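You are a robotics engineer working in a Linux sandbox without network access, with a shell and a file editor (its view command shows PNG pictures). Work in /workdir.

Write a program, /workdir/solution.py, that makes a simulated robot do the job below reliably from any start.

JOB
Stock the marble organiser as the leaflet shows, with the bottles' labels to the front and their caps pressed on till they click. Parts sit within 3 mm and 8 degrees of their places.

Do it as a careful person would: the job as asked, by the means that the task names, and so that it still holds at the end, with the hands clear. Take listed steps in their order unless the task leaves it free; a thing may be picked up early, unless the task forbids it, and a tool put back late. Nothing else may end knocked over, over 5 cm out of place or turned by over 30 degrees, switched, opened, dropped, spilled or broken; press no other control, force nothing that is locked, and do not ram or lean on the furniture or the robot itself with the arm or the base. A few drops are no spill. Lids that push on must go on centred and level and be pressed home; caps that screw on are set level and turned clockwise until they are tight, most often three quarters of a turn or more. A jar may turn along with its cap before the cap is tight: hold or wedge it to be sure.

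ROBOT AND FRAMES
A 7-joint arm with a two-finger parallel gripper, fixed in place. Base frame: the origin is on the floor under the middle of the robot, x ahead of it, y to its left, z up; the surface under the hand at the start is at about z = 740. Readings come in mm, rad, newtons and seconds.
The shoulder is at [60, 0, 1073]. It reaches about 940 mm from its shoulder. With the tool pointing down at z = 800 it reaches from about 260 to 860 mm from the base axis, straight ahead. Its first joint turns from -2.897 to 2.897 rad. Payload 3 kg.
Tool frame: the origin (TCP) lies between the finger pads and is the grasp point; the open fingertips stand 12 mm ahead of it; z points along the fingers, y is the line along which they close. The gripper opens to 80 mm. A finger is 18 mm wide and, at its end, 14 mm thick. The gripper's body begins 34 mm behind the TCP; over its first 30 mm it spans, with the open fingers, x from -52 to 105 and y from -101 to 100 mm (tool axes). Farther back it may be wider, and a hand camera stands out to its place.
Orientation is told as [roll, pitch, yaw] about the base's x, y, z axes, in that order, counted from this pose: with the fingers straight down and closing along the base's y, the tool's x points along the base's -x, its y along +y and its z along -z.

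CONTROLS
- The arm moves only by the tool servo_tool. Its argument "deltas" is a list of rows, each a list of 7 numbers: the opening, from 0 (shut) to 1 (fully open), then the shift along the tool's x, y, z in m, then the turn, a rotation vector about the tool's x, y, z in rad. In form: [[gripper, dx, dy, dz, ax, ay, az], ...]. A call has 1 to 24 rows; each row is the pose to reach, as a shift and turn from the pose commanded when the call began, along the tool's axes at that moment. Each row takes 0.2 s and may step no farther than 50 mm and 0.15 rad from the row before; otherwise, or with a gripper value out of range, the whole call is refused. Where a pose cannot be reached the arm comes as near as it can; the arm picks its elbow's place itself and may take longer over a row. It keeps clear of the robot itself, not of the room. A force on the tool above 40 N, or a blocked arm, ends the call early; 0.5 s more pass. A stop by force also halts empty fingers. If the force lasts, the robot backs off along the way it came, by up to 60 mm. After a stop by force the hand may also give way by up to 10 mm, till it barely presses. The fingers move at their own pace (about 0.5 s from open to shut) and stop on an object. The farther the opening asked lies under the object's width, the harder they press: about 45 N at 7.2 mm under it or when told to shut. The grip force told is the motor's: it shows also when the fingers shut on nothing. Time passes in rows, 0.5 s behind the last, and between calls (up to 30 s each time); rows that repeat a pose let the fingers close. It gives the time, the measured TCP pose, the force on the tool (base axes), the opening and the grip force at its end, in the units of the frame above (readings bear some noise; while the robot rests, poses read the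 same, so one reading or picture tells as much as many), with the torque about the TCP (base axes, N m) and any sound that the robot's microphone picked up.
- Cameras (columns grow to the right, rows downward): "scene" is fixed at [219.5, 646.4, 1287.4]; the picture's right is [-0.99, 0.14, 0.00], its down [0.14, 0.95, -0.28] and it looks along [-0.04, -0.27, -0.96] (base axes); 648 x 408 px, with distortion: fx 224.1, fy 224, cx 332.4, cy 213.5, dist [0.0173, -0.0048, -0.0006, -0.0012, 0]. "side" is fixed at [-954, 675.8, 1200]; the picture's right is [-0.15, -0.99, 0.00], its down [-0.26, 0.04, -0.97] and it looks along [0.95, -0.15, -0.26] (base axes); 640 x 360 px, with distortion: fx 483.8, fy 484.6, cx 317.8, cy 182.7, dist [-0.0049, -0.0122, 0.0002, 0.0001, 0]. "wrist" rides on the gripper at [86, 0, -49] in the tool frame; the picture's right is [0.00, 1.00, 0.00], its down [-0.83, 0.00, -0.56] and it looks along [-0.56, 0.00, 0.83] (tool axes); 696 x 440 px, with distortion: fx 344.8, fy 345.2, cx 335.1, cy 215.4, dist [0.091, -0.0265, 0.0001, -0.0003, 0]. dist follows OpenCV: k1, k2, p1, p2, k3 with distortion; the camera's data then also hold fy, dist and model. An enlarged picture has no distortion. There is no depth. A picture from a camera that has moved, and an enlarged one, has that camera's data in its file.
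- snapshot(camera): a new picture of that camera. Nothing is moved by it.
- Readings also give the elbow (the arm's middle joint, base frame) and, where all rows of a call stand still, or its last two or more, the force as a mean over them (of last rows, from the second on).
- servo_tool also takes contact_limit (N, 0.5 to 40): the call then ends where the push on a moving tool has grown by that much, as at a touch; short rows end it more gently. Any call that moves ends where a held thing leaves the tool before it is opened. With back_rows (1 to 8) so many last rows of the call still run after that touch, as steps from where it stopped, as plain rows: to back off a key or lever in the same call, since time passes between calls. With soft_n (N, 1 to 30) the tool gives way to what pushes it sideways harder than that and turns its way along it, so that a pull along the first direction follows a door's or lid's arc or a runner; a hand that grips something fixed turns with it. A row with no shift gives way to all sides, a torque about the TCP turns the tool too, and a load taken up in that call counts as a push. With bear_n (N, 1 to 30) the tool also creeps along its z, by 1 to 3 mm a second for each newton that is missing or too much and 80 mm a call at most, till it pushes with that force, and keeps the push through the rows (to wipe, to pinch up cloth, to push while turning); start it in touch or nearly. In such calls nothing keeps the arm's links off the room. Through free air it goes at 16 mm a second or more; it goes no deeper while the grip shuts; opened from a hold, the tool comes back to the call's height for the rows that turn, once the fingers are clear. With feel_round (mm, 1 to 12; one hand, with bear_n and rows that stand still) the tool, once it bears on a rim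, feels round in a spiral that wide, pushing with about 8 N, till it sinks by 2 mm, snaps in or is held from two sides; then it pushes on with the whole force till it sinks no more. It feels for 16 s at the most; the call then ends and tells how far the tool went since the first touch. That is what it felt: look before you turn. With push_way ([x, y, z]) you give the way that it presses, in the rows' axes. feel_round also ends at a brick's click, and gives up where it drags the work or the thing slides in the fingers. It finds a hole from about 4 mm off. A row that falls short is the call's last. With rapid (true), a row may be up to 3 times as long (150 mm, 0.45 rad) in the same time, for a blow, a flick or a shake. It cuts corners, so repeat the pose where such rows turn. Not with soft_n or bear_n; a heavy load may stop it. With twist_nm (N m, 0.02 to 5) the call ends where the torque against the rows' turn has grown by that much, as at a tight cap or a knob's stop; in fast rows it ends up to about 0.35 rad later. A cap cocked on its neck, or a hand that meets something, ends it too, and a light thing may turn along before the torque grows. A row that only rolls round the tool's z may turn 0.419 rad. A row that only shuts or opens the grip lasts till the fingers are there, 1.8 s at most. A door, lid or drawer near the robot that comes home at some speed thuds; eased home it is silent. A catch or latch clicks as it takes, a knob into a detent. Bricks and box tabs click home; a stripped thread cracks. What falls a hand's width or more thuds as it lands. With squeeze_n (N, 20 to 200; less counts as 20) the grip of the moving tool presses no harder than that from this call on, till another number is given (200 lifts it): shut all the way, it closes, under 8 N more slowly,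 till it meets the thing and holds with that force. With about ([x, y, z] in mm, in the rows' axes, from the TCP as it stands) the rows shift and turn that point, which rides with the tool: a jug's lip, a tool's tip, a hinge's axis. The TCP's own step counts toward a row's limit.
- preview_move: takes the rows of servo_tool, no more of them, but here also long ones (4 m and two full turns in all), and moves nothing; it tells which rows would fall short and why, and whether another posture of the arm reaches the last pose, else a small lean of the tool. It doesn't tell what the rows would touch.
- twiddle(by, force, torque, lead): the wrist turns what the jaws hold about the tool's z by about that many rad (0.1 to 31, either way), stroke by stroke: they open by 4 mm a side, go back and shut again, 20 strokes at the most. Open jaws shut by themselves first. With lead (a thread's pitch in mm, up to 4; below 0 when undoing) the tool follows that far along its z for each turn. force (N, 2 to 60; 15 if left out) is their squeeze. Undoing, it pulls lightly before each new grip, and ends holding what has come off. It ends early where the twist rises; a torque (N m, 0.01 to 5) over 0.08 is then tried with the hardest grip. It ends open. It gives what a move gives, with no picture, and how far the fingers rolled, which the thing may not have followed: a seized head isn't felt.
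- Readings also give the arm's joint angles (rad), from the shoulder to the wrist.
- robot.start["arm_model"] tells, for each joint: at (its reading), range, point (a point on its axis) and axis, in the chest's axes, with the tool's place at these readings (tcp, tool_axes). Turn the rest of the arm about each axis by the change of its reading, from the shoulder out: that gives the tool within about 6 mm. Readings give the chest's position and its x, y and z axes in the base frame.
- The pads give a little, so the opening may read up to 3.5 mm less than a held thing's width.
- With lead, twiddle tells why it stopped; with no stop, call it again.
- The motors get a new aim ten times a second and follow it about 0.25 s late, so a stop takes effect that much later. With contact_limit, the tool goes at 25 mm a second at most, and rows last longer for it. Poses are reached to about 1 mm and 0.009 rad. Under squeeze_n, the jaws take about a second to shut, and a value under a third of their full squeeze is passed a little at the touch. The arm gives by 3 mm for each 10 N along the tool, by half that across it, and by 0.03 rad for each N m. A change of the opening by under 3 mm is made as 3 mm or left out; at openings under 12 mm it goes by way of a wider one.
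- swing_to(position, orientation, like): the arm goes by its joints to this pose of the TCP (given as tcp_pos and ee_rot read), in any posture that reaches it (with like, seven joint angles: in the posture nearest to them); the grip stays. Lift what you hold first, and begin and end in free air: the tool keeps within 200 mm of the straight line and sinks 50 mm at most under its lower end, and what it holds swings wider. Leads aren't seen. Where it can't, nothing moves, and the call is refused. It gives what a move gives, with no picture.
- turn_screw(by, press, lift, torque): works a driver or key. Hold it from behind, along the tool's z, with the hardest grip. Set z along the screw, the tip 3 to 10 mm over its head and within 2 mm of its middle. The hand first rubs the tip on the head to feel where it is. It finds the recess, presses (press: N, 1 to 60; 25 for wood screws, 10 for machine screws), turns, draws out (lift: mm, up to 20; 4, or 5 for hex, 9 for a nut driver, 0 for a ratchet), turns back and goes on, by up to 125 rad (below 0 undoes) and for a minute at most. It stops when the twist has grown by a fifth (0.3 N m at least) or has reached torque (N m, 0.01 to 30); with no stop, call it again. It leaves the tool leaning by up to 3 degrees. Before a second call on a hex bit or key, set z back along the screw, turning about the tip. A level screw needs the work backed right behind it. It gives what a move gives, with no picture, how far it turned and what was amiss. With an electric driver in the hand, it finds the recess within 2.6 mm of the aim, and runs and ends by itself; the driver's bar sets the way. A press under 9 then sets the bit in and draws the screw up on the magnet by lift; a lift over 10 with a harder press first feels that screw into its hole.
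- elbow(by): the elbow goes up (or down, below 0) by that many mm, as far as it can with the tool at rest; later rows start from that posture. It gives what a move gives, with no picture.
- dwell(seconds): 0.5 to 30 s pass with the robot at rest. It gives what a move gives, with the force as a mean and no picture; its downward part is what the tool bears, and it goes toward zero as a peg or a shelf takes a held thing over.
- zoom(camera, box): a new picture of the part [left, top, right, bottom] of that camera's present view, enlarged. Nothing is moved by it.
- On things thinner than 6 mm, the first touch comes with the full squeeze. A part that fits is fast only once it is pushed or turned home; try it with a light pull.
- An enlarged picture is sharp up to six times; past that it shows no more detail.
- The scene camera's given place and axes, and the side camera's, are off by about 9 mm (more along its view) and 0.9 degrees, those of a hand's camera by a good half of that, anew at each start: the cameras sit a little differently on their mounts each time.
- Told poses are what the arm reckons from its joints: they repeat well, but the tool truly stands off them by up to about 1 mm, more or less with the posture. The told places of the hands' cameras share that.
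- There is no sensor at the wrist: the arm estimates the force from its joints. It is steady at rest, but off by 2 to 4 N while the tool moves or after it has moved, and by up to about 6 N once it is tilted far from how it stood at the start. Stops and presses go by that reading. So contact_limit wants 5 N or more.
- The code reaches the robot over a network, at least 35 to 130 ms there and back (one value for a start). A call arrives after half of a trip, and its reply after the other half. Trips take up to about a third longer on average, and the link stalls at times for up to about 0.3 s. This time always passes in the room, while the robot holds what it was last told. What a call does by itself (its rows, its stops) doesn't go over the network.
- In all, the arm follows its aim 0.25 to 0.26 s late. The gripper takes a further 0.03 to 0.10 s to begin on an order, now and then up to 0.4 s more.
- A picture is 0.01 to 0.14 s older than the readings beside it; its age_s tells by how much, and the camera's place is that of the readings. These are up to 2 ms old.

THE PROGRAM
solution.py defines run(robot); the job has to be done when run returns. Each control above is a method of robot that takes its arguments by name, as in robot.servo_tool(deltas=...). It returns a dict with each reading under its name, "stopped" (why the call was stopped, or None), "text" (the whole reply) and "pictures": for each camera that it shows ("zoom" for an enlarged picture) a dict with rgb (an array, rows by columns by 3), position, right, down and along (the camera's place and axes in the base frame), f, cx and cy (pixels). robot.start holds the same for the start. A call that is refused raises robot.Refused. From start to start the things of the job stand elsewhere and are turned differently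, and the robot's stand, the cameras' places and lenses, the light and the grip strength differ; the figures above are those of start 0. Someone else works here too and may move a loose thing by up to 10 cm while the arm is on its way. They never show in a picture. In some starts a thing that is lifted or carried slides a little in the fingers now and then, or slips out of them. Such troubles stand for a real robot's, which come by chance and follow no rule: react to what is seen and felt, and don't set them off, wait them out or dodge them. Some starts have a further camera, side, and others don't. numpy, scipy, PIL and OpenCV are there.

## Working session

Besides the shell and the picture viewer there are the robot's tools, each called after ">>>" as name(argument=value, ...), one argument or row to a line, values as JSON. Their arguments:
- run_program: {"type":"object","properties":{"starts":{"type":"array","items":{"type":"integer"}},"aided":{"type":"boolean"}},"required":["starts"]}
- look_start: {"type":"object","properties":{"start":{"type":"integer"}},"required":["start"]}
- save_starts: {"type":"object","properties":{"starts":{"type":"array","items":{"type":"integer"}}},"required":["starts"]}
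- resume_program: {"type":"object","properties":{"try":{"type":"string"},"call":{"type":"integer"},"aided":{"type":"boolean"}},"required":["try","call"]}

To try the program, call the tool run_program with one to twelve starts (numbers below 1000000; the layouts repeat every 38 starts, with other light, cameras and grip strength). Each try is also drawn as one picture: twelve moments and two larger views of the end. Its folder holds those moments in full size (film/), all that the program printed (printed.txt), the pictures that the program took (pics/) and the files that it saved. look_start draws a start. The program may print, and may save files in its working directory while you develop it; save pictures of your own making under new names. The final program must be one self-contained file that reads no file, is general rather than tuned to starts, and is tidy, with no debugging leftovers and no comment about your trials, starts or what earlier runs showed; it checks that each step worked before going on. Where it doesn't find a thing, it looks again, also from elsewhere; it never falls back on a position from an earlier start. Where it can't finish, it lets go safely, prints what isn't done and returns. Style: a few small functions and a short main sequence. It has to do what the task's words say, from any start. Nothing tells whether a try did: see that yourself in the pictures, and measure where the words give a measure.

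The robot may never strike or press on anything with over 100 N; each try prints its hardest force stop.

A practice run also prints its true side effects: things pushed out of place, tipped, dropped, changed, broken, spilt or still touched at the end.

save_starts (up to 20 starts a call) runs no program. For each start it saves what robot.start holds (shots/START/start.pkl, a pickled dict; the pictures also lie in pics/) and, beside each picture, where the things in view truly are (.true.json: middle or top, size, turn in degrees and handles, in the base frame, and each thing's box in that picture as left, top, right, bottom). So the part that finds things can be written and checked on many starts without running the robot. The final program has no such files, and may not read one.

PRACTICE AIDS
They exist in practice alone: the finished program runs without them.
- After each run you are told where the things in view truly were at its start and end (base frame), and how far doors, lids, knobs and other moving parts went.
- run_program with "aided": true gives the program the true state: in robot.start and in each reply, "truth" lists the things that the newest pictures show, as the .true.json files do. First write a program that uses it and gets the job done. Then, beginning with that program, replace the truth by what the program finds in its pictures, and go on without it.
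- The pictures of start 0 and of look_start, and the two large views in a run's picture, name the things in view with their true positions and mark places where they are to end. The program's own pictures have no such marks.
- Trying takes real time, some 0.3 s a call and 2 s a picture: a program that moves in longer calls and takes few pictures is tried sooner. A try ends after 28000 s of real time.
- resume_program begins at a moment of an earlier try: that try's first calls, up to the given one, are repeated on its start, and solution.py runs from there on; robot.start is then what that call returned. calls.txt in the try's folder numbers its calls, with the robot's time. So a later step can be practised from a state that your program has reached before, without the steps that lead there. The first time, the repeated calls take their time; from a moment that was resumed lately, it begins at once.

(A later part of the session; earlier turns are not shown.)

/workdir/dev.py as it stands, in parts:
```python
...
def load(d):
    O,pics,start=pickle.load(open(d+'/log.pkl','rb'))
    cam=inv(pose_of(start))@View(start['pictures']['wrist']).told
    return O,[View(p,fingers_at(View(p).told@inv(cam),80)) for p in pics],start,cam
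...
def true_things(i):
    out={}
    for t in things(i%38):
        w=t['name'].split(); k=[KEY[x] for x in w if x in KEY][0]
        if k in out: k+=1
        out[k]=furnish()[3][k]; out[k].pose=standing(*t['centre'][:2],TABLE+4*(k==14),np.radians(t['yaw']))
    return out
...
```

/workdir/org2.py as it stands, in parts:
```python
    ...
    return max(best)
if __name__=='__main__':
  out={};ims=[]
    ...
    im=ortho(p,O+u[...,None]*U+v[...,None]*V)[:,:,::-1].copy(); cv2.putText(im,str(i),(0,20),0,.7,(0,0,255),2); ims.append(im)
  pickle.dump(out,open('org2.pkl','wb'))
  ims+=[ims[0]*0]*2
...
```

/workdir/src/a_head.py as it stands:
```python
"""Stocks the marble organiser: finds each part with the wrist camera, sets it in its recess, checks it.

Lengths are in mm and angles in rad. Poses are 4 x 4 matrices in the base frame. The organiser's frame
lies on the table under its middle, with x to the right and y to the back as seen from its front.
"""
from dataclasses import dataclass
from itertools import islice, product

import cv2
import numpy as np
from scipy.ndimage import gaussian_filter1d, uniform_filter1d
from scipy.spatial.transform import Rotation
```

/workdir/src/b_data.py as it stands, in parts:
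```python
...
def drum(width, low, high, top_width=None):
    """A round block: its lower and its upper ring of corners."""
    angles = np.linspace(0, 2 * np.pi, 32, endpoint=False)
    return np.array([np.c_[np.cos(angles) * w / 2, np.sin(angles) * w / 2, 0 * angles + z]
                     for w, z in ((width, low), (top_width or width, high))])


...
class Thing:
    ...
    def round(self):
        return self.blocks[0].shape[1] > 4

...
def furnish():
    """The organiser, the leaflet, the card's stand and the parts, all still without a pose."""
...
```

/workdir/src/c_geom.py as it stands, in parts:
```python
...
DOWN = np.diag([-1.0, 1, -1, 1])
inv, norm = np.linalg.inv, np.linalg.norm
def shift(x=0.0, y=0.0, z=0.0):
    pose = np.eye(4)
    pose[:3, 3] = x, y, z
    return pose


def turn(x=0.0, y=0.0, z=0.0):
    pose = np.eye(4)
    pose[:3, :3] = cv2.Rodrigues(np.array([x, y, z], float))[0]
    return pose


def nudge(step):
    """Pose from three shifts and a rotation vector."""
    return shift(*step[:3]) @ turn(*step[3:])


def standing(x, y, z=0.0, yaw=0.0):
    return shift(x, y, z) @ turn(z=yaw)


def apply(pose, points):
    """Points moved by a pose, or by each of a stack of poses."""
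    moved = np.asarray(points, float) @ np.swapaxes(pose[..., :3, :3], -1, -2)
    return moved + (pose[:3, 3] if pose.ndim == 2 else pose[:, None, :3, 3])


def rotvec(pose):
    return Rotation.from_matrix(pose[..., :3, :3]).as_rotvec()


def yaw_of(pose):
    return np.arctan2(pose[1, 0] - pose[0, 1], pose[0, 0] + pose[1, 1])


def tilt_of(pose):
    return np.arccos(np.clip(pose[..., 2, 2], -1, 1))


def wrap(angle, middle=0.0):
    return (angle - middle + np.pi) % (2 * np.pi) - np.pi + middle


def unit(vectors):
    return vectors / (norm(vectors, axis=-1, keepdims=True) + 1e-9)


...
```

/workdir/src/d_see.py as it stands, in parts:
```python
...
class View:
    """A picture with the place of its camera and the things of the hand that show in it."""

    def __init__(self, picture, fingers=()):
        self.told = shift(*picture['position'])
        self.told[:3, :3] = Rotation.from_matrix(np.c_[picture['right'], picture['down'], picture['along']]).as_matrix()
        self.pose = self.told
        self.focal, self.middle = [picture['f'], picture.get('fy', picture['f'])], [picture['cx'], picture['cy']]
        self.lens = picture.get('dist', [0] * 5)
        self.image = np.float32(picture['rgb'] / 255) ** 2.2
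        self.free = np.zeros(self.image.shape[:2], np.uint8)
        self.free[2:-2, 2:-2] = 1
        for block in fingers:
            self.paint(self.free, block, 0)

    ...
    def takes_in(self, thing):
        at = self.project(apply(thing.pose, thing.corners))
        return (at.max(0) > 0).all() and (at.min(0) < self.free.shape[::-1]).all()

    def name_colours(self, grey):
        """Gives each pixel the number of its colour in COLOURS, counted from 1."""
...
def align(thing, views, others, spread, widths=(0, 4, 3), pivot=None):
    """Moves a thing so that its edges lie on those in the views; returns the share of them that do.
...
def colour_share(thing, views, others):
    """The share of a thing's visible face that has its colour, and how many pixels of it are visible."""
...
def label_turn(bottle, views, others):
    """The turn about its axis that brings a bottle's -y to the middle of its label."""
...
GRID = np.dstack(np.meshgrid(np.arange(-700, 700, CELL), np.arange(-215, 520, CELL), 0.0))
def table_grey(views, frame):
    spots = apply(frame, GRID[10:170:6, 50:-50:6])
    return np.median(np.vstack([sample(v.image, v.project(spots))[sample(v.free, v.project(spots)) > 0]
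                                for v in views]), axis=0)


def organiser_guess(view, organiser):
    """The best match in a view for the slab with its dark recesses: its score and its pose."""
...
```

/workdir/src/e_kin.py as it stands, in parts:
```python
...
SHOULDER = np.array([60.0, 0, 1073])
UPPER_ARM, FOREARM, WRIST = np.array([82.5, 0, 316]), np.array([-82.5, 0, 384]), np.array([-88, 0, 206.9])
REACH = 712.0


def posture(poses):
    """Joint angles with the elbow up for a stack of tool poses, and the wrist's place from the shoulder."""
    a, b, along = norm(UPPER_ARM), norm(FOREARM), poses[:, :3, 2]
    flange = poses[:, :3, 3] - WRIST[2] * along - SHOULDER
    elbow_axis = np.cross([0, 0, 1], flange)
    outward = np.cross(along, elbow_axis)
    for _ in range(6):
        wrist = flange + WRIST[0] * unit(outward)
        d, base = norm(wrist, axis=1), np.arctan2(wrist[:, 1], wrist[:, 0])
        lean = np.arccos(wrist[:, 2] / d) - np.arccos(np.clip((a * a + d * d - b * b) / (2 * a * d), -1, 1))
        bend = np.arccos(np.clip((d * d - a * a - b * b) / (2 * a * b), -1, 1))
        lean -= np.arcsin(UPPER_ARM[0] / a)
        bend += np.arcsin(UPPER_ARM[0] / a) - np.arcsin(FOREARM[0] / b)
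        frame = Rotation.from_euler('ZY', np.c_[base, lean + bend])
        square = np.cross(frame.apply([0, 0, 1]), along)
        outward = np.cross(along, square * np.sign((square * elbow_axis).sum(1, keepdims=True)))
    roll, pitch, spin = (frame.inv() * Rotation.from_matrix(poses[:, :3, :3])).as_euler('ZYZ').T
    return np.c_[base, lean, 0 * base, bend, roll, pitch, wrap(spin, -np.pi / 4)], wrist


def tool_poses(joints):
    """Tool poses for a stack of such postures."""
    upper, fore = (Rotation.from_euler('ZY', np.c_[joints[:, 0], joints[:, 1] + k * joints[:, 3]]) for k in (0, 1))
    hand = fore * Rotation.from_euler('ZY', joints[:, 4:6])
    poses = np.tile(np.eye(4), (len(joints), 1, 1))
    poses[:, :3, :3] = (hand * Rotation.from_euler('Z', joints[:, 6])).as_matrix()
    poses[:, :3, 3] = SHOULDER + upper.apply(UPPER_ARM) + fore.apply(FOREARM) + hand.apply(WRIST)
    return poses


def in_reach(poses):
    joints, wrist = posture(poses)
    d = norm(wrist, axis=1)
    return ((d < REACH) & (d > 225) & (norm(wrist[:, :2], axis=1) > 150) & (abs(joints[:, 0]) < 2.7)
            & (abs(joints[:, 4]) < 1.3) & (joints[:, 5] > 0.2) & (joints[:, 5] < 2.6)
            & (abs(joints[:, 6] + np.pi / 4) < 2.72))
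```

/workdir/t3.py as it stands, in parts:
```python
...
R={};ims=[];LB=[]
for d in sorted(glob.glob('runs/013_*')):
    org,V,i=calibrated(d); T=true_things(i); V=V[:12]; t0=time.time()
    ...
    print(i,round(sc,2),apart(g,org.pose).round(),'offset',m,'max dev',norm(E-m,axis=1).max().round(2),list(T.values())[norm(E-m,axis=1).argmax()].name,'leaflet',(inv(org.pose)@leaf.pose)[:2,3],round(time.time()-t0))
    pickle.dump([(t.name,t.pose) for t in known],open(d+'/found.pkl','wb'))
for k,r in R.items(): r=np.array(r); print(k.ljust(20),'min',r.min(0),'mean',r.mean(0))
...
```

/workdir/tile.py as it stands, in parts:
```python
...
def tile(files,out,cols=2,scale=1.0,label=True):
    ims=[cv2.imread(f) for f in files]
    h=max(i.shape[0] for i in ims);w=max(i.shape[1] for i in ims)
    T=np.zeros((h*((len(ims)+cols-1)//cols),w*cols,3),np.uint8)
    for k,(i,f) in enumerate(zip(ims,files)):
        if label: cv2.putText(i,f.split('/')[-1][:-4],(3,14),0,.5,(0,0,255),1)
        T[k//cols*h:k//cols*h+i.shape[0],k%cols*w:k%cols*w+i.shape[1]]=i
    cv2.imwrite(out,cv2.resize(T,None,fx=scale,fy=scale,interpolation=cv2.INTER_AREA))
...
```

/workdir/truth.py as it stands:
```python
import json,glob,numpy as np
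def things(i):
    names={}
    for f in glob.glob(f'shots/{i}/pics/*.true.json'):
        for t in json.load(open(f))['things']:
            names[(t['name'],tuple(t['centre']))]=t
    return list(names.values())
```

```bash
cd /workdir && cat >> src/e_kin.py <<'EOF'


# ---------------------------------------------------------------- clearance

def finger_blocks(opening, extra=0.0):
    return [box(18 + 2 * extra, width + 2 * extra, low, high + extra, y=side * (opening + width) / 2)
            for side in (-1, 1) for width, low, high in ((14.5, -8, 12), (20, -18, -8), (26, -34, -18))]


def skin(blocks, step=7.0):
    """Points spread over the faces of some blocks."""
    points = []
    for low, high in blocks:
        counts = np.ceil(norm(np.roll(low, -1, 0) - low, axis=1) / step).astype(int)
        low, high = (np.vstack([np.linspace(a, b, n, endpoint=False)
                                for a, b, n in zip(ring, np.roll(ring, -1, 0), counts)]) for ring in (low, high))
        points.append(np.linspace(low, high, 2 + int(norm(high[0] - low[0]) / step)).reshape(-1, 3))
        points += [(ring + ring.mean(0)) / 2 for ring in (low, high)]
    return np.vstack(points)


HAND = np.r_[skin([box(40, 202, -46, -34), box(24, 40, -60, -44, x=-41), box(40, 30, -84, -46, x=91)]),
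             skin([box(64, 202, -108, -60), box(76, 30, -90, -60, x=38), drum(180, -145, -108)], 20)]


def hand_points(opening):
    return np.r_[HAND, skin(finger_blocks(opening), 5)]


class Relief:
    """Height maps of some things, with the things widened by each of three margins."""
    CELL, MARGINS = 1.5, (2, 6, 14)

    def __init__(self, things):
        slices = []
        for thing in things:
            for block in thing.blocks if thing.pose is not None else ():
                rings = np.linspace(*apply(thing.pose, block), 20 if thing.name == 'leaflet' else 2)
                slices += [np.r_[pair] for pair in zip(rings, rings[1:])]
        heights = np.zeros((1600, 1600), np.float32)
        for corners in sorted(slices, key=lambda c: c[:, 2].max()):
            cv2.fillConvexPoly(heights, cv2.convexHull(self.cells(corners)), corners[:, 2].max())
        self.maps = [cv2.dilate(heights, cv2.getStructuringElement(cv2.MORPH_ELLIPSE, (2 * n + 1,) * 2))
                     for n in (round(margin / self.CELL) for margin in self.MARGINS)]

    def cells(self, points):
        return np.int32(np.clip(points[..., :2] / self.CELL + [500.5, 800.5], 0, 1599))

    def room(self, poses, points):
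        """For each margin and each tool pose: how far these points and the wrist stay above the things."""
        wrist = posture(poses)[1][:, None] + SHOULDER + drum(170, -80, -80)[0]
        points = np.concatenate([apply(poses, points), wrist], 1)
        cells = self.cells(points)
        room = np.array([(points[..., 2] - level[cells[..., 1], cells[..., 0]]).min(1) for level in self.maps])
        return np.where(points[..., 2].min(1) > TABLE + 1.5, room, -99)


def raised(poses, by):
    return shift(z=by) @ poses


def hand_costs(poses, opening, relief):
    """What it costs to bring the hand straight down to each pose: more the tighter, infinite if it can't be."""
    costs = np.full(poses.shape[:-2], np.inf)
    poses, flat = poses.reshape(-1, 4, 4), costs.reshape(-1)
    for batch in np.array_split(np.flatnonzero(in_reach(poses) & in_reach(raised(poses, HOVER))), 6):
        if len(batch):
            room = relief.room(poses[batch], hand_points(opening))
            flat[batch] = (np.where(room[0] < 2, np.inf, 0) + 2 * np.clip(1 - room[1] / 6, 0, 1) + 0.6 * (room[2] < 12)
                           + 0.05 * abs(posture(poses[batch])[0][:, 6]))
    return costs


def route(start, end, points, relief, middle):
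    """Poses between which the arm can swing with these points of the hand well clear of the things."""
    options = []
    for via, level in product(([], [middle]), range(760, 1150, 25)):
        stops = np.array([raised(pose, max(0, level - pose[2, 3])) for pose in [start, *via, end]])
        joints = posture(stops)[0]
        path = tool_poses(np.vstack([np.linspace(a, b, 60) for a, b in zip(joints, joints[1:])]))
        room = min(relief.room(path, points)[2].min(), apply(path, points)[..., 2].min() - TABLE)
        options.append((in_reach(stops).all(), min(room, 22), -len(options), stops))
        if options[-1][:2] == (True, 22):
            break
    return max(options)[-1]
EOF
cat > src/f_plan.py <<'EOF'


# ---------------------------------------------------------------- choosing a grip

HOVER = 60.0


@dataclass
class Plan:
    grasp: np.ndarray       # the tool in the part's frame, as it takes the part
    opening: float
    hold: np.ndarray        # the same once the part has lined up with the fingers
    target: np.ndarray      # where the part goes: in the host's frame, or on the table if staged
    staged: bool


def holds(part):
    """Tool poses on a part by heading and variant, and what each variant costs."""
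    length = np.ptp(part.corners[:, 0])
    variants = list(product(np.radians(np.arange(-45, 46, 7.5)), enumerate(part.grip[1:]),
                            [0] if part.round else np.array([0, -0.2, 0.2, -0.39, 0.39]) * (length - 10)))
    poses = np.array([shift(x, 0, height) @ turn(y=pitch) @ DOWN for pitch, (_, height), x in variants])
    costs = np.array([4 * abs(pitch) + 8 * pitch ** 2 + rank + abs(x) / 20 for pitch, (rank, _), x in variants])
    return np.array([turn(z=yaw) @ poses for yaw in np.radians(np.arange(0, 360, 15 if part.round else 180))]), costs


def pick_options(part, poses, around):
    """The cost of taking a part by each hold, with the grasp and opening to use; flat parts may be taken askew."""
    options, itself = [], Relief([part])
    for roll in np.radians([0] if part.round or part.name == 'card' else [0, -10, 10, -20, 20]):
        opening = min(80, part.grip[0] + 16 + 35 * abs(roll))
        grasps = shift(z=abs(roll) * part.grip[0] / 2) @ turn(x=roll) @ poses
        costs = hand_costs(part.pose @ grasps, opening, around) + 3 * (roll != 0) + 15 * abs(roll)
        fine = np.isfinite(costs)
        if fine.any():
            costs[fine] += np.where(itself.room(part.pose @ grasps[fine], hand_points(opening))[0] < 1, np.inf, 0)
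        options.append((costs, grasps, opening))
    return options


def seat(part):
    """The pose, in its host's frame, in which a part is let go."""
    return shift(*part.place) @ shift(z=7 + 25 * part.lean) @ turn(x=part.lean) @ shift(z=-7)


def free_spots(part, around, frame):
    """Places on the table with room all round, well within reach; the roomiest first."""
    spots = apply(frame, GRID[15:150:5, 60:-60:5].reshape(-1, 3))
    cells, radius = around.cells(spots), norm(spots[:, :2] - SHOULDER[:2], axis=1)
    room = cv2.distanceTransform(np.uint8(around.maps[0] == 0), cv2.DIST_L2, 5)[cells[:, 1], cells[:, 0]] * around.CELL
    room -= norm(part.corners[:, :2], axis=1).max()
    inside = apply(inv(frame), spots)[:, 1] + 205 - norm(part.corners[:, :2], axis=1).max() > 25
    score = np.where((room > 10) & inside & (radius > 370) & (radius < 730),
                     np.minimum(room, 70) - 0.04 * norm(spots - part.pose[:3, 3], axis=1), -np.inf)
    while np.isfinite(score.max()):
        yield spots[score.argmax()]
        score[norm(spots - spots[score.argmax()], axis=1) < 70] = -np.inf


def choose(part, around, frame, stage=False):
    """The cheapest way to take a part and set it in its place, or else on the table for a better grip."""
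    poses, costs = holds(part)
    picks = pick_options(part, poses, around)
    pick_costs = np.min([option[0] for option in picks], axis=0) + costs
    headings = np.arange(len(poses))
    ways = [(seat(part), False, 0.0)] * (not stage)
    ways += [(standing(*spot, yaw), True, 7.0) for spot in islice(free_spots(part, around, frame), 3)
             for yaw in ([0] if part.round else np.radians(np.arange(0, 180, 30))) if part.name != 'card']
    best, plan = np.inf, None
    for target, staged, extra in ways:
        if pick_costs.min() + extra >= best:
            break
        drop_costs = hand_costs((target if staged else part.host.pose @ target) @ poses, part.grip[0] + 7, around)
        for k in headings if staged or part.name.split()[-1] not in ('bottle', 'card') else [0]:
            total = pick_costs + np.roll(drop_costs, -k, 0) + extra + costs * (not staged)
            if total.min() < best:
                best, at = total.min(), np.unravel_index(total.argmin(), total.shape)
                _, grasps, opening = min(picks, key=lambda option: option[0][at])
                plan = Plan(grasps[at], opening, poses[at], target @ turn(z=2 * np.pi * k / len(poses)), staged)
    return plan
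EOF
cat > src/g_arm.py <<'EOF'


# ---------------------------------------------------------------- the arm

class Mishap(Exception):
    """A step did not work out."""


class Arm:
    """Moves the tool to poses in the base frame and keeps the latest readings."""

    def __init__(self, robot):
        self.robot, self.sounds, self.mount = robot, [], np.eye(4)
        self.read(robot.start)
        self.aim, self.opening = self.pose, self.gap
        self.camera = inv(self.pose) @ View(robot.start['pictures']['wrist']).told

    def read(self, reply):
        self.pose = shift(*reply['tcp_pos'])
        self.pose[:3, :3] = Rotation.from_euler('xyz', reply['ee_rot']).as_matrix() @ DOWN[:3, :3]
        self.gap, self.stopped = reply['finger_gap'], reply['stopped']
        self.sounds += [str(reply['heard'])] if reply.get('heard') else []

    def servo(self, steps, **limits):
        """Runs rows; after a stop the aim is as far along the last row as the tool has come."""
        self.read(self.robot.servo_tool(
            deltas=[[self.opening / 80, *map(float, step[:3] / 1000), *map(float, step[3:])] for step in steps], **limits))
        way, went = steps[-1][:3], (inv(self.aim) @ self.pose)[:3, 3]
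        self.aim = self.aim @ nudge(steps[-1] * (went @ way / (way @ way + 1e-9) if self.stopped else 1))
        if norm((self.aim - self.pose)[:3, 3]) > 6:
            self.aim = self.pose

    def line(self, target, pace=40.0, **limits):
        """Goes straight to a pose in rows of at most pace mm; tells whether it got there without a stop."""
        way = np.r_[(inv(self.aim) @ target)[:3, 3], rotvec(inv(self.aim) @ target)]
        count = int(np.clip(np.ceil(max(norm(way[:3]) / pace, norm(way[3:]) / 0.1)), 1, 24))
        self.servo(np.outer(np.arange(1, count + 1) / count, way), **limits)
        return not self.stopped and norm((target - self.pose)[:3, 3]) < 4

    def swing(self, target):
        self.read(self.robot.swing_to(
            position=target[:3, 3].tolist(), like=posture(target[None])[0][0].tolist(),
            orientation=Rotation.from_matrix((target @ DOWN)[:3, :3]).as_euler('xyz').tolist()))
        self.aim = self.pose if self.stopped else target
        return not self.stopped

    def grip(self, opening):
        self.opening = float(np.clip(opening, 0, 80))
        self.servo(np.zeros((1, 6)), squeeze_n=20)

    def view(self):
        reply = self.robot.snapshot(camera='wrist')
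        self.read(reply)
        view = View(reply['pictures']['wrist'], [apply(self.pose, block) for block in finger_blocks(self.gap, 1.5)],
                    self.mount)
        return view
EOF
cat > src/h_job.py <<'EOF'


# ---------------------------------------------------------------- looking

# Where the tool stands for a survey, in the organiser's frame, and which way the camera faces (degrees).
SURVEY = [(0, -130, 90), (-330, -120, 90), (-200, -40, 180), (-200, 230, 180), (-330, 280, 270), (-300, 40, 0),
          (0, 230, 270), (300, 40, 180), (330, 280, 270), (200, 230, 0), (200, -40, 0), (330, -120, 90)]


class Bench:
    """What is known of the things on the table, and the arm that works among them."""

    def __init__(self, robot):
        self.robot, self.arm = robot, Arm(robot)
        self.organiser, self.leaflet, self.stand, self.parts = furnish()
        self.things = [self.organiser, self.leaflet, self.stand, *self.parts]
        self.done, self.views = set(), {}
        self.grey = self.held = self.hold = None

    def relief(self, without=None):
        return Relief([thing for thing in self.things if thing not in (without, self.held)])

    def look(self):
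        view = self.arm.view()
        if self.grey is not None:
            view.name_colours(self.grey)
        if self.held:
            self.held.pose = self.arm.pose @ self.hold
        return view

    def travel(self, target):
        """Takes the hand, with what it holds, up, across and down to a pose."""
        arm, points = self.arm, hand_points(self.arm.gap)
        if self.held:
            points = np.r_[points, apply(self.hold, skin(self.held.blocks))]
        middle = self.organiser.pose @ standing(0, -20, 120, np.pi / 2) @ DOWN
        first, *stops = route(arm.aim, target, points, self.relief(), middle)
        there = (first[2, 3] < arm.aim[2, 3] + 1 or arm.line(first)) and all(arm.swing(stop) for stop in stops)
        if not (there and (stops[-1][2, 3] < target[2, 3] + 1 or arm.line(target, 20))):
            raise Mishap(f'stopped on the way ({arm.stopped})')

    def look_from(self, x, y, z, heading):
        """A view with the tool upright at or near this place of the organiser's frame."""
        pose = self.organiser.pose @ standing(x, y, z, np.radians(heading)) @ DOWN
        out = pose[:2, 3] - SHOULDER[:2]
        pose[:2, 3] = SHOULDER[:2] + unit(out) * np.clip(norm(out), 340, 760)
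        poses = np.array([raised(pose, up) @ turn(z=yaw) for up in range(0, 240, 30) for yaw in (0, -0.3, 0.3, -0.6, 0.6)])
        self.travel(poses[(in_reach(poses) & (self.relief().room(poses, hand_points(80))[2] > 25)).argmax()])
        return self.look()

    def look_at(self, pose, headings, height):
        x, y, z = (inv(self.organiser.pose) @ pose)[:3, 3]
        back = 0.68 * (height + 49) - 86
        return [self.look_from(x - back * np.cos(np.radians(h)), y - back * np.sin(np.radians(h)), z + height, h)
                for h in headings]


def find_organiser(bench):
    """Finds the organiser roughly in the scene camera's picture, else by sweeping the hand's camera round."""
    arm = bench.arm
    arm.line(raised(arm.aim, max(0, 1045 - arm.aim[2, 3])))
    guesses = [organiser_guess(View(bench.robot.snapshot(camera='scene')['pictures']['scene']), bench.organiser)]
    for bearing in (0, -0.6, 0.6, 1.2, -1.2):
        if guesses[-1][0] > 0.6:
            break
        arm.swing(shift(*SHOULDER[:2]) @ turn(z=bearing) @ shift(400, 0, 1045) @ DOWN)
        guesses.append(organiser_guess(arm.view(), bench.organiser))
    bench.organiser.pose = max(guesses, key=lambda guess: guess[0])[1]


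def calibrate(bench, views):
    """Fits the organiser's pose and the way the hand's camera sits on its mount to the slab's edges."""
    align(bench.organiser, views[:1], [], [25, 25, 0, 0, 0, 0.06], (0, 0, 4))
    spread = [8, 8, 0, 0, 0, 0.02, 6, 6, 6, 0.015, 0.015, 0.015]
    align(bench.organiser, views, [], spread, (12, 8, 4))
    bench.arm.mount = inv(views[0].told) @ views[0].pose
    bench.grey = table_grey(views, bench.organiser.pose)
    for view in views:
        view.name_colours(bench.grey)
    locate(bench, [bench.leaflet, *bench.parts], views)
    close = [bench.look_from(x, y, 135, h) for x, y, h in ((-50, 0, 0), (0, -20, 90), (50, 0, 180), (0, 20, 270))]
    if align(bench.organiser, views + close, bench.things, spread, (8, 4, 3)) < 0.7:
        raise Mishap('the organiser was not found')
    bench.arm.mount = inv(views[0].told) @ views[0].pose


def survey(bench):
    bench.arm.grip(80)
    return [bench.look_from(x, y, 305, heading) for x, y, heading in SURVEY]


def face(bench, part, views):
    """Turns a part's pose so that its -y is the side that has to face the front."""
    if part.name.endswith('bottle'):
        part.pose = part.pose @ turn(z=label_turn(part, views, bench.things))


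def locate(bench, things, views):
    """Looks for some things in these views, the big ones first; those not found are left without a pose."""
    for thing in things:
        thing.pose = None
    for thing in sorted(things, key=lambda t: (t.closure, t.name == 'card', -np.ptp(t.corners, axis=0)[:2].prod())):
        spot(thing, views, bench.things, bench.organiser.pose)
        if thing.pose is not None:
            bench.views[thing] = views
            face(bench, thing, views)
            if thing.name == 'card':
                bench.stand.pose = raised(thing.pose, -4)


def strays(bench, view):
    """The loose parts that this view should show but that are not where they were."""
    missing = []
    for part in bench.parts:
        if part not in bench.done and part.pose is not None and view.takes_in(part):
            share, seen = colour_share(part, [view], bench.things)
            if seen > 400 and share < 0.35 and align(replace(part), [view], [], [2, 2, 0, 0, 0, 0]) < 0.35:
                missing.append(part)
    return missing


def search(bench, lost):
    """Looks round the place where a part last was; failing that, over the whole table."""
    loose = [part for part in bench.parts if part not in bench.done]
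    if lost.pose is not None:
        bench.arm.grip(80)
        views = bench.look_at(shift(*lost.pose[:2, 3], TABLE), (0, 90, 180, 270), 230)
        locate(bench, list({lost, *(part for view in views for part in strays(bench, view))}), views)
    if any(part.pose is None for part in loose):
        locate(bench, loose, survey(bench))


# ---------------------------------------------------------------- handling

def flat_spread(part, far, z=0.0):
    return [far, far, z, 0, 0, 0 if part.round else far / 60]


def take(bench, part, plan):
    """Comes over a part, makes sure of where it is, grips it and lifts it."""
    arm = bench.arm
    arm.grip(plan.opening)
    bench.travel(raised(part.pose @ plan.grasp, HOVER))
    views = [bench.look()]
    if align(part, views, bench.things, flat_spread(part, 4)) < 0.4 or strays(bench, views[0]):
        raise Mishap('things have moved')
    if not arm.line(part.pose @ plan.grasp, 5, contact_limit=7):
        raise Mishap('the fingers met something')
    views.append(bench.look())
    if align(part, views, bench.things, flat_spread(part, 2, 1), (6, 3, 3)) < 0.35:
        raise Mishap('it has moved')
    face(bench, part, bench.views[part] + views)
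    arm.grip(0)
    if not -4 < arm.gap - part.grip[0] < 2.5:
        raise Mishap(f'the fingers closed to {arm.gap} mm')
    bench.held, bench.hold = part, lined_up(part, plan, inv(arm.pose) @ part.pose)
    if not arm.line(raised(arm.aim, HOVER), 12):
        raise Mishap(f'stopped while lifting ({arm.stopped})')


def lined_up(part, plan, seen):
    """The part's pose in the hand once the fingers have centred and squared it."""
    hold = inv(plan.hold)
    hold[[0, 2], 3] += (seen - inv(plan.grasp))[[0, 2], 3]
    return hold @ turn(z=yaw_of(plan.grasp @ seen) * part.round)


def check_hold(bench, view):
    """Measures how the held part sits between the fingers."""
    part, tool = bench.held, bench.arm.pose
    support = align(part, [view], [], [3, 0.7, 6, 0, 0.1, 0], (0, 6, 3), tool)
    slide = inv(tool) @ part.pose @ inv(bench.hold)
    if support > 0.35 and (norm(slide[:3, 3]) > 1.5 or norm(rotvec(slide)) > 0.03):
        bench.hold = inv(tool) @ part.pose


def sighted_target(bench, part, plan):
    """Looks from above the place: returns the tool's pose that sets the part there."""
    view = bench.look()
    check_hold(bench, view)
    if plan.staged:
        return plan.target @ inv(bench.hold)
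    host = replace(part.host)
    others = [thing for thing in bench.things if thing is not part.host]
    if align(host, [view], others, [3, 3, 0.5, 0, 0, 0 if part.closure else 0.01], (6, 4, 3)) < 0.4:
        raise Mishap('its place is not to be seen')
    return host.pose @ plan.target @ inv(bench.hold)


def sink(bench, target, feel):
    """Lowers the held part along its own axis till it stands; tells whether it went all the way in."""
    arm, hold = bench.arm, bench.hold

    def above(by):
        return target @ hold @ shift(z=by) @ inv(hold)

    def height():
        return (inv(target @ hold) @ arm.pose @ hold)[2, 3]

    if arm.line(above(30), 10) and arm.line(above(14), 5, contact_limit=7):
        arm.line(above(0 if bench.held.lean else -3), 1.5, contact_limit=6)
    if height() > 4 and feel:
        arm.servo(np.zeros((3, 6)), bear_n=8, feel_round=4, push_way=(-hold[:3, 2]).tolist())
        arm.aim = arm.pose
    return height() < 4


def set_down(bench, part, plan):
    """Carries the held part to its target, sets it in and lets go."""
    arm = bench.arm
    target = (plan.target if plan.staged else part.host.pose @ plan.target) @ inv(bench.hold)
    bench.travel(raised(target, 45))
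    for attempt in range(4):
        target = sighted_target(bench, part, plan)
        if sink(bench, target, feel=attempt > 0 and not plan.staged):
            return let_go(bench)
        arm.line(raised(arm.aim, 15), 5)
        arm.line(raised(target, 45), 10)
    raise Mishap('it does not go in')


def let_go(bench):
    arm, part = bench.arm, bench.held
    part.pose, bench.held = arm.pose @ bench.hold, None
    arm.grip(arm.gap + 8)
    arm.line(shift(*HOVER * part.pose[:3, 2]) @ arm.aim, 10)


def press(bench, part):
    """Presses on a cap or lid from above with the shut fingers."""
    arm, click = bench.arm, part.name == 'cap'
    top = shift(*part.pose[:2, 3], part.top + 12)
    poses = np.array([top @ turn(z=yaw) @ DOWN for yaw in np.radians(np.arange(0, 360, 15))])
    pose = poses[hand_costs(raised(poses, 4), 0, bench.relief()).argmin()]
    arm.grip(0)
    bench.travel(raised(pose, 35))
    for force in (25, 40) if click else (15,):
        arm.line(raised(pose, 5), 6, contact_limit=7)
        arm.line(raised(pose, -8 - 0.6 * force), 2.5, contact_limit=force)
        arm.line(raised(pose, 35), 10)
        if arm.sounds:
            break
    return bool(arm.sounds) or not click


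def in_place(bench, part):
    """Looks at a part from the front; tells whether it sits where it belongs."""
    bench.arm.grip(80)
    views = bench.views[part] = bench.look_at(raised(part.goal, 0.5 * part.corners[:, 2].max()), (55, 125), 110)
    support = align(part, views, bench.things, [3, 3, 5, 0.08, 0.08, 0 if part.round else 0.05], (0, 5, 3))
    if support < 0.4:
        return False
    face(bench, part, views)
    off = inv(part.goal) @ part.pose
    middle = [0, 0, 0.5 * part.corners[:, 2].max()]
    askew = abs(yaw_of(off)) if part.name.endswith('bottle') else 0
    return norm(apply(off, middle) - middle) < 2.8 and tilt_of(off) < 0.1 and askew < 0.09


def stock(bench, part):
    """Brings one part to its place, looking for it anew after each mishap; tells whether it is there."""
    for _ in range(7):
        try:
            if part.pose is None:
                raise Mishap('it is not to be seen')
            plan = choose(part, bench.relief(part), bench.organiser.pose)
            if plan is None:
                raise Mishap('there is no room to grip it')
            bench.arm.sounds.clear()
            take(bench, part, plan)
            set_down(bench, part, plan)
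            if plan.staged:
                search(bench, part)
            elif (not part.closure or press(bench, part)) and in_place(bench, part):
                bench.done.add(part)
                return True
        except (Mishap, bench.robot.Refused) as mishap:
            print(f'{part.name}: {mishap}')
            recover(bench, part)
    return False


def recover(bench, part):
    arm = bench.arm
    if bench.held and arm.gap > part.grip[0] - 4:
        part.pose = arm.pose @ bench.hold
        spot = next(free_spots(part, bench.relief(), bench.organiser.pose))
        set_down(bench, part, Plan(None, 0, None, standing(*spot, yaw_of(part.pose)), True))
    else:
        bench.held = None
        arm.grip(max(arm.gap, part.grip[0] + 12))
        arm.line(raised(arm.aim, HOVER), 10)
    search(bench, part)


def run(robot):
    bench = Bench(robot)
    find_organiser(bench)
    calibrate(bench, survey(bench))
    for part in bench.parts:
        if not part.closure or part.host in bench.done:
            stock(bench, part)
    bench.look_from(0, -20, 260, 90)
    left = [part.name for part in bench.parts if part not in bench.done]
    print('Not done: ' + ', '.join(left) if left else 'The organiser is stocked.')
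EOF
python3 - <<'EOF'
s=open('src/a_head.py').read().replace("import dataclass\n","import dataclass, replace\n"); open('src/a_head.py','w').write(s)
s=open('src/d_see.py').read().replace("def __init__(self, picture, fingers=()):","def __init__(self, picture, fingers=(), mount=np.eye(4)):").replace("self.pose = self.told\n","self.pose = self.told @ mount\n"); open('src/d_see.py','w').write(s)
EOF
ls src; cat > t5.py <<'EOF'
exec(open('dev.py').read().replace("'abcde'","'abcdef'"))
import cProfile
def describe(p,part):
    if p is None: return 'NONE'
    g=p.hold@DOWN; yaw=yaw_of(g); pitch=rotvec(turn(z=-yaw)@g)[1]; roll=rotvec(p.grasp@inv(p.hold))[0]
    return '%s p%d r%d s%d h%d'%('STAGE' if p.staged else 'dir',np.degrees(pitch).round(),np.degrees(roll).round(),norm(g[:2,3]),g[2,3])
if __name__=='__main__':
  for d in sorted(glob.glob('runs/013_*')):
    org,leaf,stand,parts=furnish(); known=[org,leaf,stand]+parts; t0=time.time()
    for t,(n,p) in zip(known,pickle.load(open(d+'/found.pkl','rb'))): t.pose=p
    out=[]
    for k,part in enumerate(parts):
        for it in range(3):
            p=choose(part,Relief([t for t in known if t is not part]),org.pose); s=describe(p,part)
            if not s.startswith('dir p0 r0 s0'): out.append('%s(r%d): %s'%(part.name.split()[0],norm(part.pose[:2,3]-[60,0]),s))
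            if p is None: break
            part.pose=p.target if p.staged else part.goal
            if not p.staged: break
        part.pose=part.goal
    print(d[9:],round(time.time()-t0),'; '.join(out))
EOF
python3 t5.py
```

```text
a_head.py
b_data.py
c_geom.py
d_see.py
e_kin.py
f_plan.py
g_arm.py
h_job.py
start0 6 dental(r814): dir p0 r-10 s0 h36; cotton(r356): dir p7 r0 s0 h32
start11 5 cap(r858): dir p-30 r0 s0 h18; dental(r702): dir p0 r0 s54 h36; comb(r877): NONE; card(r379): dir p7 r0 s0 h52; cotton(r243): dir p22 r0 s0 h32; bath(r665): dir p7 r0 s0 h40; bamboo(r245): dir p22 r0 s0 h28
start15 5 cap(r443): dir p7 r0 s0 h15; glass(r838): dir p-22 r0 s0 h64; dental(r873): dir p7 r20 s28 h36; cotton(r364): dir p7 r0 s0 h32
start17 7 glass(r878): dir p30 r0 s0 h64; dental(r827): dir p-7 r0 s28 h30; comb(r884): STAGE p22 r-20 s28 h34
start22 5 cap(r360): dir p7 r0 s0 h15; cap(r353): dir p7 r0 s0 h14; dental(r719): dir p7 r0 s0 h36; comb(r717): dir p7 r0 s0 h41; shower(r326): dir p7 r0 s0 h40; sewing(r823): dir p-7 r0 s21 h34; bath(r794): dir p-7 r0 s0 h40; bamboo(r361): dir p7 r0 s0 h25
start26 6 dental(r816): dir p0 r10 s0 h36; comb(r700): dir p0 r0 s28 h34; sewing(r383): dir p7 r0 s0 h34; bath(r872): dir p-30 r0 s0 h40
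start35 7 dental(r868): STAGE p-15 r0 s54 h36; cotton(r890): NONE; cork(r403): dir p7 r0 s0 h22
start4 6 glass(r823): dir p-15 r0 s0 h64; comb(r872): dir p-7 r0 s54 h41; shower(r765): dir p0 r0 s16 h40
```

```bash
cd /workdir && python3 - <<'EOF'
s=open('src/e_kin.py').read().replace("REACH = 712.0","REACH = 716.0"); open('src/e_kin.py','w').write(s)
s=open('src/f_plan.py').read()
s=s.replace('''    variants = list(product(np.radians(np.arange(-45, 46, 7.5)), enumerate(part.grip[1:]),
                            [0] if part.round else np.array([0, -0.2, 0.2, -0.39, 0.39]) * (length - 10)))
''','''    variants = [(pitch, grip, x) for pitch in np.radians(np.arange(-45, 46, 7.5)) for grip in enumerate(part.grip[1:])
                for x in ({0, 7 * np.sign(pitch) * (abs(pitch) > 0.5)} if part.round
                          else np.array([0, -0.22, 0.22, -0.44, 0.44]) * (length - 10))]
''').replace("rank + abs(x) / 20 for","rank + abs(x) / (2 if part.round else 20)\n                      for")
s=s.replace("[0, -10, 10, -20, 20]","[0, -8, 8, -16, 16, -24, 24]")
open('src/f_plan.py','w').write(s)
EOF
cat > t6.py <<'EOF'
exec(open('t5.py').read().replace("__name__=='__main__'","0"))
OO=pickle.load(open('org2.pkl','rb'))
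for i in map(int,sys.argv[1:] or range(38)):
    org,leaf,stand,parts=furnish(); known=[org,leaf,stand]+parts; t0=time.time()
    x,y,a=OO[i]; org.pose=standing(x,y,740,a); T=true_things(i)
    for k,t in T.items(): parts[k].pose=t.pose
    stand.pose=raised(parts[14].pose,-4)
    for f in glob.glob(f'runs/013_start{i}/found.pkl'):
        for t,(n,p) in zip(known,pickle.load(open(f,'rb'))): t.pose=p
    out=[]
    for k,part in enumerate(parts):
        for it in range(3*(part.pose is not None)):
            p=choose(part,Relief([t for t in known if t is not part]),org.pose); s=describe(p,part)
            if not s.startswith('dir') or abs(int(s.split()[1][1:]))>23 or ' r0' not in s: out.append('%s(r%d): %s'%(part.name.split()[0],norm(part.pose[:2,3]-[60,0]),s))
            if p is None: break
            part.pose=p.target if p.staged else part.goal
            if not p.staged: break
        part.pose=part.goal
    if out: print(i,'; '.join(out),flush=True)
EOF
python3 t6.py $(seq 0 18) > v/p1.txt & python3 t6.py $(seq 19 37) > v/p2.txt; wait; cat v/p1.txt v/p2.txt
```

```text
0 dental(r814): dir p0 r-8 s0 h36
2 dental(r689): STAGE p0 r0 s0 h30; dental(r460): STAGE p0 r0 s0 h30; dental(r460): STAGE p0 r0 s0 h30
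3 bamboo(r864): dir p30 r0 s0 h28
7 dental(r781): STAGE p0 r0 s0 h30; dental(r645): STAGE p0 r0 s0 h30; dental(r592): STAGE p0 r0 s0 h30
8 bath(r887): dir p-38 r0 s0 h40
9 dental(r287): STAGE p15 r0 s0 h30
10 dental(r546): STAGE p0 r0 s0 h30; dental(r473): STAGE p0 r0 s0 h30; dental(r473): STAGE p0 r0 s0 h30
11 comb(r877): NONE
13 glass(r896): STAGE p45 r0 s0 h64
15 dental(r873): dir p0 r24 s0 h36
17 glass(r878): dir p-30 r0 s0 h64; comb(r884): dir p7 r-16 s61 h41
19 dental(r690): STAGE p0 r0 s0 h30; dental(r707): STAGE p0 r0 s0 h30; dental(r707): STAGE p0 r0 s0 h30
21 shower(r668): dir p0 r-8 s0 h40
24 dental(r603): STAGE p0 r0 s0 h30; dental(r526): STAGE p0 r0 s0 h30; dental(r526): STAGE p0 r0 s0 h30
26 dental(r816): dir p0 r8 s0 h36; bath(r872): dir p-30 r0 s0 h40
27 cork(r224): dir p30 r0 s0 h22
28 comb(r616): dir p7 r8 s0 h41
29 comb(r842): dir p0 r-16 s0 h34; cork(r879): STAGE p38 r0 s0 h22
30 glass(r904): STAGE p-45 r0 s6 h64; dental(r828): dir p7 r-8 s0 h36
34 comb(r805): dir p7 r-8 s0 h41
35 cotton(r890): STAGE p38 r0 s7 h32
```

```bash
cd /workdir && cat > t7.py <<'EOF'
exec(open('t5.py').read().replace("__name__=='__main__'","0"))
OO=pickle.load(open('org2.pkl','rb'))
def setup(i,n):
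    org,leaf,stand,parts=furnish(); known=[org,leaf,stand]+parts
    x,y,a=OO[i]; org.pose=standing(x,y,740,a); T=true_things(i)
    for k,t in T.items(): parts[k].pose=t.pose
    for f in glob.glob(f'runs/013_start{i}/found.pkl'):
        for t,(_,p) in zip(known,pickle.load(open(f,'rb'))): t.pose=p
    for p in parts[:n]: p.pose=p.goal
    return org,parts[n],Relief([t for t in known if t is not parts[n]])
org,part,R=setup(10,10); poses,costs=holds(part); P=(org.pose@seat(part)@poses)[:,costs<1.1].reshape(-1,4,4)
print(costs[costs<1.1],in_reach(P),R.room(P,hand_points(27)),posture(P)[0],sep='\n')
org,part,R=setup(11,11); poses,costs=holds(part)
for roll in np.radians([-32,-24,-16,16,24,32]):
    G=(part.pose@shift(z=abs(roll)*7)@turn(x=roll)@poses).reshape(-1,4,4); d=norm(posture(G)[1],axis=1); ok=in_reach(G); op=30+35*abs(roll)
    print(np.degrees(roll),d.min(),(d<716).sum(),ok.sum(),(ok&in_reach(raised(G,60))).sum(), R.room(G[ok],hand_points(op))[0] if ok.any() else '',Relief([part]).room(G[ok],hand_points(op))[0] if ok.any() else '')
    if (d<716).any(): print(posture(G)[0][d<716][:4])
EOF
python3 t7.py
```

```text
[0.66 0.   1.   0.66]
[False False False False False False False False]
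[[ -2.4   -0.36   5.6   -3.24  -3.24  -0.36   5.6   -2.4 ]
 [ -3.24  -1.19   5.39  -3.24  -3.24  -1.19   5.39  -3.24]
 [-19.09 -17.77 -11.81 -16.75 -16.75 -17.77 -11.81 -19.09]]
[[-0.21  0.39 -0.    2.46 -0.62  0.18  1.97]
 [ 0.03  0.36  0.    2.61 -0.08  0.05  1.68]
 [-0.02  0.33 -0.    2.64  0.05  0.05  1.5 ]
 [ 0.06  0.37  0.    2.51  0.77  0.18  0.87]
 [ 0.06  0.37  0.    2.51  0.77  0.18 -2.27]
 [ 0.03  0.36  0.    2.61 -0.08  0.05 -1.46]
 [-0.02  0.33 -0.    2.64  0.05  0.05 -1.65]
 [-0.21  0.39 -0.    2.46 -0.62  0.18 -1.17]]
-32.0 879.3106107463797 0 0 0  
-24.000000000000004 853.6263966490156 0 0 0  
-16.0 827.9173172920962 0 0 0  
16.0 718.1220213065207 0 0 0  
24.000000000000004 696.2865657546859 88 81 81 [ 30.01  29.51  36.47  35.95  88.29  25.4   44.08  94.68  31.8   71.49  85.66  24.28  89.38  92.27 752.69  30.88  95.98  22.5   25.62  91.64  29.54  89.4   32.56  98.53
  22.35  26.18  92.47  29.97  88.72  33.52  99.68  23.    26.24  27.22  31.06  33.91  25.98 -99.   -99.   -99.    27.22  31.06  33.91  22.35  26.18  92.47  29.97  33.52
  88.72  99.68  22.5   25.62  91.64  29.54  32.56  89.4   98.53  85.66  24.28  89.38  92.27  30.88 752.69  95.98  88.29  25.4   44.08  94.68  31.8   71.49  30.01  29.51
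 100.16  36.47  35.95  98.82  35.15 105.59  41.79 102.48  64.53] [ -0.58  -4.23  -1.49  -1.49  -1.62  -4.71  -4.17  -1.94  -2.47  -2.47  -2.92  -2.92  -2.58  -3.25  -1.12  -2.18  -1.12  -1.87  -3.68  -3.91  -0.66  -0.66  -3.8   -2.23
  -3.25  -2.14  -4.36  -0.97  -2.08  -2.08  -2.08  -3.12  -3.12  -1.73  -1.73  -4.23  -1.51 -99.   -99.   -99.    -1.73  -1.73  -4.23  -3.25  -2.14  -4.36  -0.97  -2.08
  -3.26  -2.08  -1.87  -3.68  -3.91  -0.66  -3.8   -0.66  -2.23  -2.92  -2.92  -2.58  -3.25  -2.18  -1.12  -1.12  -1.62  -4.71  -4.17  -1.94  -2.47  -2.47  -0.58  -4.23
  -1.49  -1.49  -1.49  -4.17  -3.1   -2.47  -2.47  -2.92  -2.18]
[[ 0.89  1.38  0.    0.69 -0.5   0.78  2.16]
 [ 0.89  1.33  0.    0.77 -0.52  0.76  2.18]
 [ 0.9   1.39  0.    0.69 -0.35  0.71  2.06]
 [ 0.86  1.32  0.    0.82 -0.35  0.64  2.05]]
32.0 678.7760629823127 168 139 139 [-99.   -99.   -99.   -99.   -99.     5.81  69.23   5.94  45.78 -99.   -99.   -99.   -99.   -99.    46.11  67.14  10.41 746.06  53.37 -99.   -99.   -99.   -99.   -99.
  79.12  74.06  20.46 745.31  63.57 -99.   -99.   -99.   -99.   -99.    22.4   80.78  26.31 741.65  68.69 -99.   -99.   -99.   -99.   -99.   -99.   -99.   -99.   -99.
 -99.   -99.   -99.   -99.   -99.   -99.   -99.   -99.   -99.   -99.   -99.   -99.   -99.   -99.   -99.   -99.   -99.   -99.   -99.   -99.   -99.   -99.   -99.   -99.
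 -99.   -99.   -99.   -99.    22.4   26.31  80.78  68.69 741.65 -99.   -99.   -99.   -99.   -99.    79.12  20.46  74.06  63.57 745.31 -99.   -99.   -99.   -99.   -99.
  46.11  10.41  67.14  53.37 746.06 -99.   -99.   -99.   -99.   -99.     5.81   5.94  69.23  45.78 746.78  27.21  26.26 741.75  25.11  15.32  32.5   79.27  13.09 747.69
 -99.   -99.   -99.   -99.    89.22  25.63 746.78  64.08 -99.   -99.   -99.   746.06  96.77  33.6  -99.   -99.   745.31 100.69 741.65] [-99.   -99.   -99.   -99.   -99.     0.72   0.72   0.72   0.72 -99.   -99.   -99.   -99.   -99.     0.     0.     0.     0.     0.   -99.   -99.   -99.   -99.   -99.
  -0.52  -0.52  -0.52  -0.52  -0.52 -99.   -99.   -99.   -99.   -99.    -0.82  -0.82  -0.82  -0.82  -0.82 -99.   -99.   -99.   -99.   -99.   -99.   -99.   -99.   -99.
 -99.   -99.   -99.   -99.   -99.   -99.   -99.   -99.   -99.   -99.   -99.   -99.   -99.   -99.   -99.   -99.   -99.   -99.   -99.   -99.   -99.   -99.   -99.   -99.
 -99.   -99.   -99.   -99.    -0.82  -0.82  -1.    -0.82  -9.83 -99.   -99.   -99.   -99.   -99.    -0.52  -0.52  -0.52  -0.52  -0.52 -99.   -99.   -99.   -99.   -99.
   0.     0.     0.     0.     0.   -99.   -99.   -99.   -99.   -99.     0.72   0.72   0.72   0.72   0.72  -4.31  -4.31  -4.31  -4.31   1.63   1.63   1.63   1.63   1.63
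 -99.   -99.   -99.   -99.     0.72   0.72   0.72   0.72 -99.   -99.   -99.     0.     0.     0.   -99.   -99.    -0.52  -0.52  -0.82]
[[ 0.94  1.37  0.    0.73 -0.9   0.89 -3.75]
 [ 0.95  1.4   0.    0.69 -0.79  0.79 -3.82]
 [ 0.9   1.32  0.    0.83 -0.83  0.72 -3.79]
 [ 0.95  1.34  0.    0.78 -0.81  0.77 -3.79]]
```

```bash
cd /workdir && python3 - <<'EOF'
s=open('src/e_kin.py').read()
a=s.index("UPPER_ARM, FOREARM"); b=s.index("# ---------------------------------------------------------------- clearance")
s=s[:a]+'''UPPER_ARM, FOREARM, WRIST = np.array([82.5, 0, 316]), np.array([-82.5, 0, 384]), np.array([-88, 0, 206.9])
LINKS = [(SHOULDER, 2), ((), 1), ((), 2), (UPPER_ARM, 1), (FOREARM, 2), ((), 1), (WRIST, 2)]
REACH = 716.0


def link_poses(joints):
    """The poses of the seven links for each of a stack of postures; the last link's is the tool's."""
    poses = [np.eye(4)]
    for (offset, axis), angles in zip(LINKS, joints.T):
        link = np.tile(shift(*offset), (len(angles), 1, 1))
        link[:, :3, :3] = Rotation.from_rotvec(np.outer(angles, np.eye(3)[axis])).as_matrix()
        poses.append(poses[-1] @ link)
    return np.array(poses[1:])


def flat_posture(poses):
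    """Joint angles, as if the arm lay in one upright plane, and the wrist's place from the shoulder."""
    a, b, along = norm(UPPER_ARM), norm(FOREARM), poses[:, :3, 2]
    flange = poses[:, :3, 3] - WRIST[2] * along - SHOULDER
    across = unit(np.cross(flange, along))
    wrist = flange + WRIST[0] * np.cross(along, across)
    d = norm(wrist, axis=1)
    lean = -np.arccos(np.clip((a * a + d * d - b * b) / (2 * a * d), -1, 1)) - np.arcsin(UPPER_ARM[0] / a)
    bend = np.arccos(np.clip((d * d - a * a - b * b) / (2 * a * b), -1, 1))
    bend += np.arcsin(UPPER_ARM[0] / a) - np.arcsin(FOREARM[0] / b)
    pitch = np.arccos((wrist * along).sum(1) / d) - lean - bend
    spin = wrap(np.arctan2((across * poses[:, :3, 0]).sum(1), (across * poses[:, :3, 1]).sum(1)), -np.pi / 4)
    base = np.arctan2(wrist[:, 1], wrist[:, 0])
    return np.c_[base, lean + np.arccos(wrist[:, 2] / d), 0 * d, bend, 0 * d, pitch, spin], wrist


def posture(poses):
    """The joint angles next to the flat posture that reach each pose."""
    joints = flat_posture(poses)[0]
    for _ in range(12):
        links = link_poses(joints)
        axes = np.array([link[:, :3, axis] for link, (_, axis) in zip(links, LINKS)])
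        slopes = np.dstack([np.cross(axes, links[-1, :, :3, 3] - links[:, :, :3, 3]) / 300, axes]).transpose(1, 2, 0)
        miss = np.c_[(poses - links[-1])[:, :3, 3] / 300, rotvec(poses @ inv(links[-1]))]
        joints += np.clip((np.linalg.pinv(slopes, 0.01) @ miss[..., None])[..., 0], -0.25, 0.25)
    return joints


def in_reach(poses):
    joints, wrist = flat_posture(poses)
    d = norm(wrist, axis=1)
    return ((d < REACH) & (d > 225) & (norm(wrist[:, :2], axis=1) > 130) & (abs(joints[:, 0]) < 2.7)
            & (joints[:, 5] > -0.3) & (abs(joints[:, 6] + np.pi / 4) < 2.7))


'''+s[b:]
s=s.replace("wrist = posture(poses)[1]","wrist = flat_posture(poses)[1]").replace("abs(posture(poses[batch])[0][:, 6])","abs(flat_posture(poses[batch])[0][:, 6])")
s=s.replace("joints = posture(stops)[0]","joints = posture(stops)").replace("path = tool_poses(np.vstack([np.linspace(a, b, 60) for a, b in zip(joints, joints[1:])]))","path = link_poses(np.vstack([np.linspace(a, b, 60) for a, b in zip(joints, joints[1:])]))[-1]")
open('src/e_kin.py','w').write(s)
s=open('src/g_arm.py').read().replace("posture(target[None])[0][0]","posture(target[None])[0]"); open('src/g_arm.py','w').write(s)
s=open('src/f_plan.py').read()
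s=s.replace("16 + 35 * abs(roll)","16 + 45 * abs(roll)").replace("shift(z=abs(roll) * part.grip[0] / 2) @ turn(x=roll) @ poses","shift(y=6 * roll, z=abs(roll) * part.grip[0] / 2) @ turn(x=roll) @ poses")
open('src/f_plan.py','w').write(s)
EOF
cat > t8.py <<'EOF'
exec(open('dev.py').read())
rng=np.random.default_rng(0); P=[]
for _ in range(3000):
    r=rng.uniform(230,900); P.append(shift(60)@turn(z=rng.uniform(-1,1))@shift(r,0,rng.uniform(755,1000))@turn(z=rng.uniform(-3.14,3.14))@turn(y=rng.uniform(-.8,.8))@DOWN)
P=np.array(P); P=P[in_reach(P)]; q=posture(P); e=inv(P)@link_poses(q)[-1]; err=norm(e[:,:3,3],axis=1)
print(len(P),np.percentile(err,[50,99,100]),q.min(0),q.max(0),((q[:,6]>2.07)|(q[:,6]<-3.64)).mean())
EOF
python3 t8.py; python3 t6.py 2 7 9 10 11 13 15 17 27 29 30 35
```

```text
1870 [ 0.    0.   14.26] [-2.37 -0.8  -1.21  0.66 -1.5  -0.34 -3.6 ] [2.26 1.43 1.24 2.99 1.45 2.09 2.55] 0.021925133689839574
9 dental(r287): dir p0 r-8 s0 h36
11 comb(r877): dir p0 r24 s0 h41
13 glass(r896): STAGE p45 r0 s0 h64
15 dental(r873): dir p-7 r24 s0 h36
17 glass(r878): dir p-30 r0 s0 h64; comb(r884): dir p0 r-24 s30 h41
27 cork(r224): dir p30 r0 s0 h22
29 comb(r842): dir p0 r-16 s0 h34; cork(r879): STAGE p38 r0 s0 h22
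30 glass(r904): STAGE p-45 r0 s6 h64; dental(r828): dir p-7 r-8 s0 h36
35 dental(r868): STAGE p-22 r0 s30 h30; cotton(r890): STAGE p45 r0 s0 h32
```

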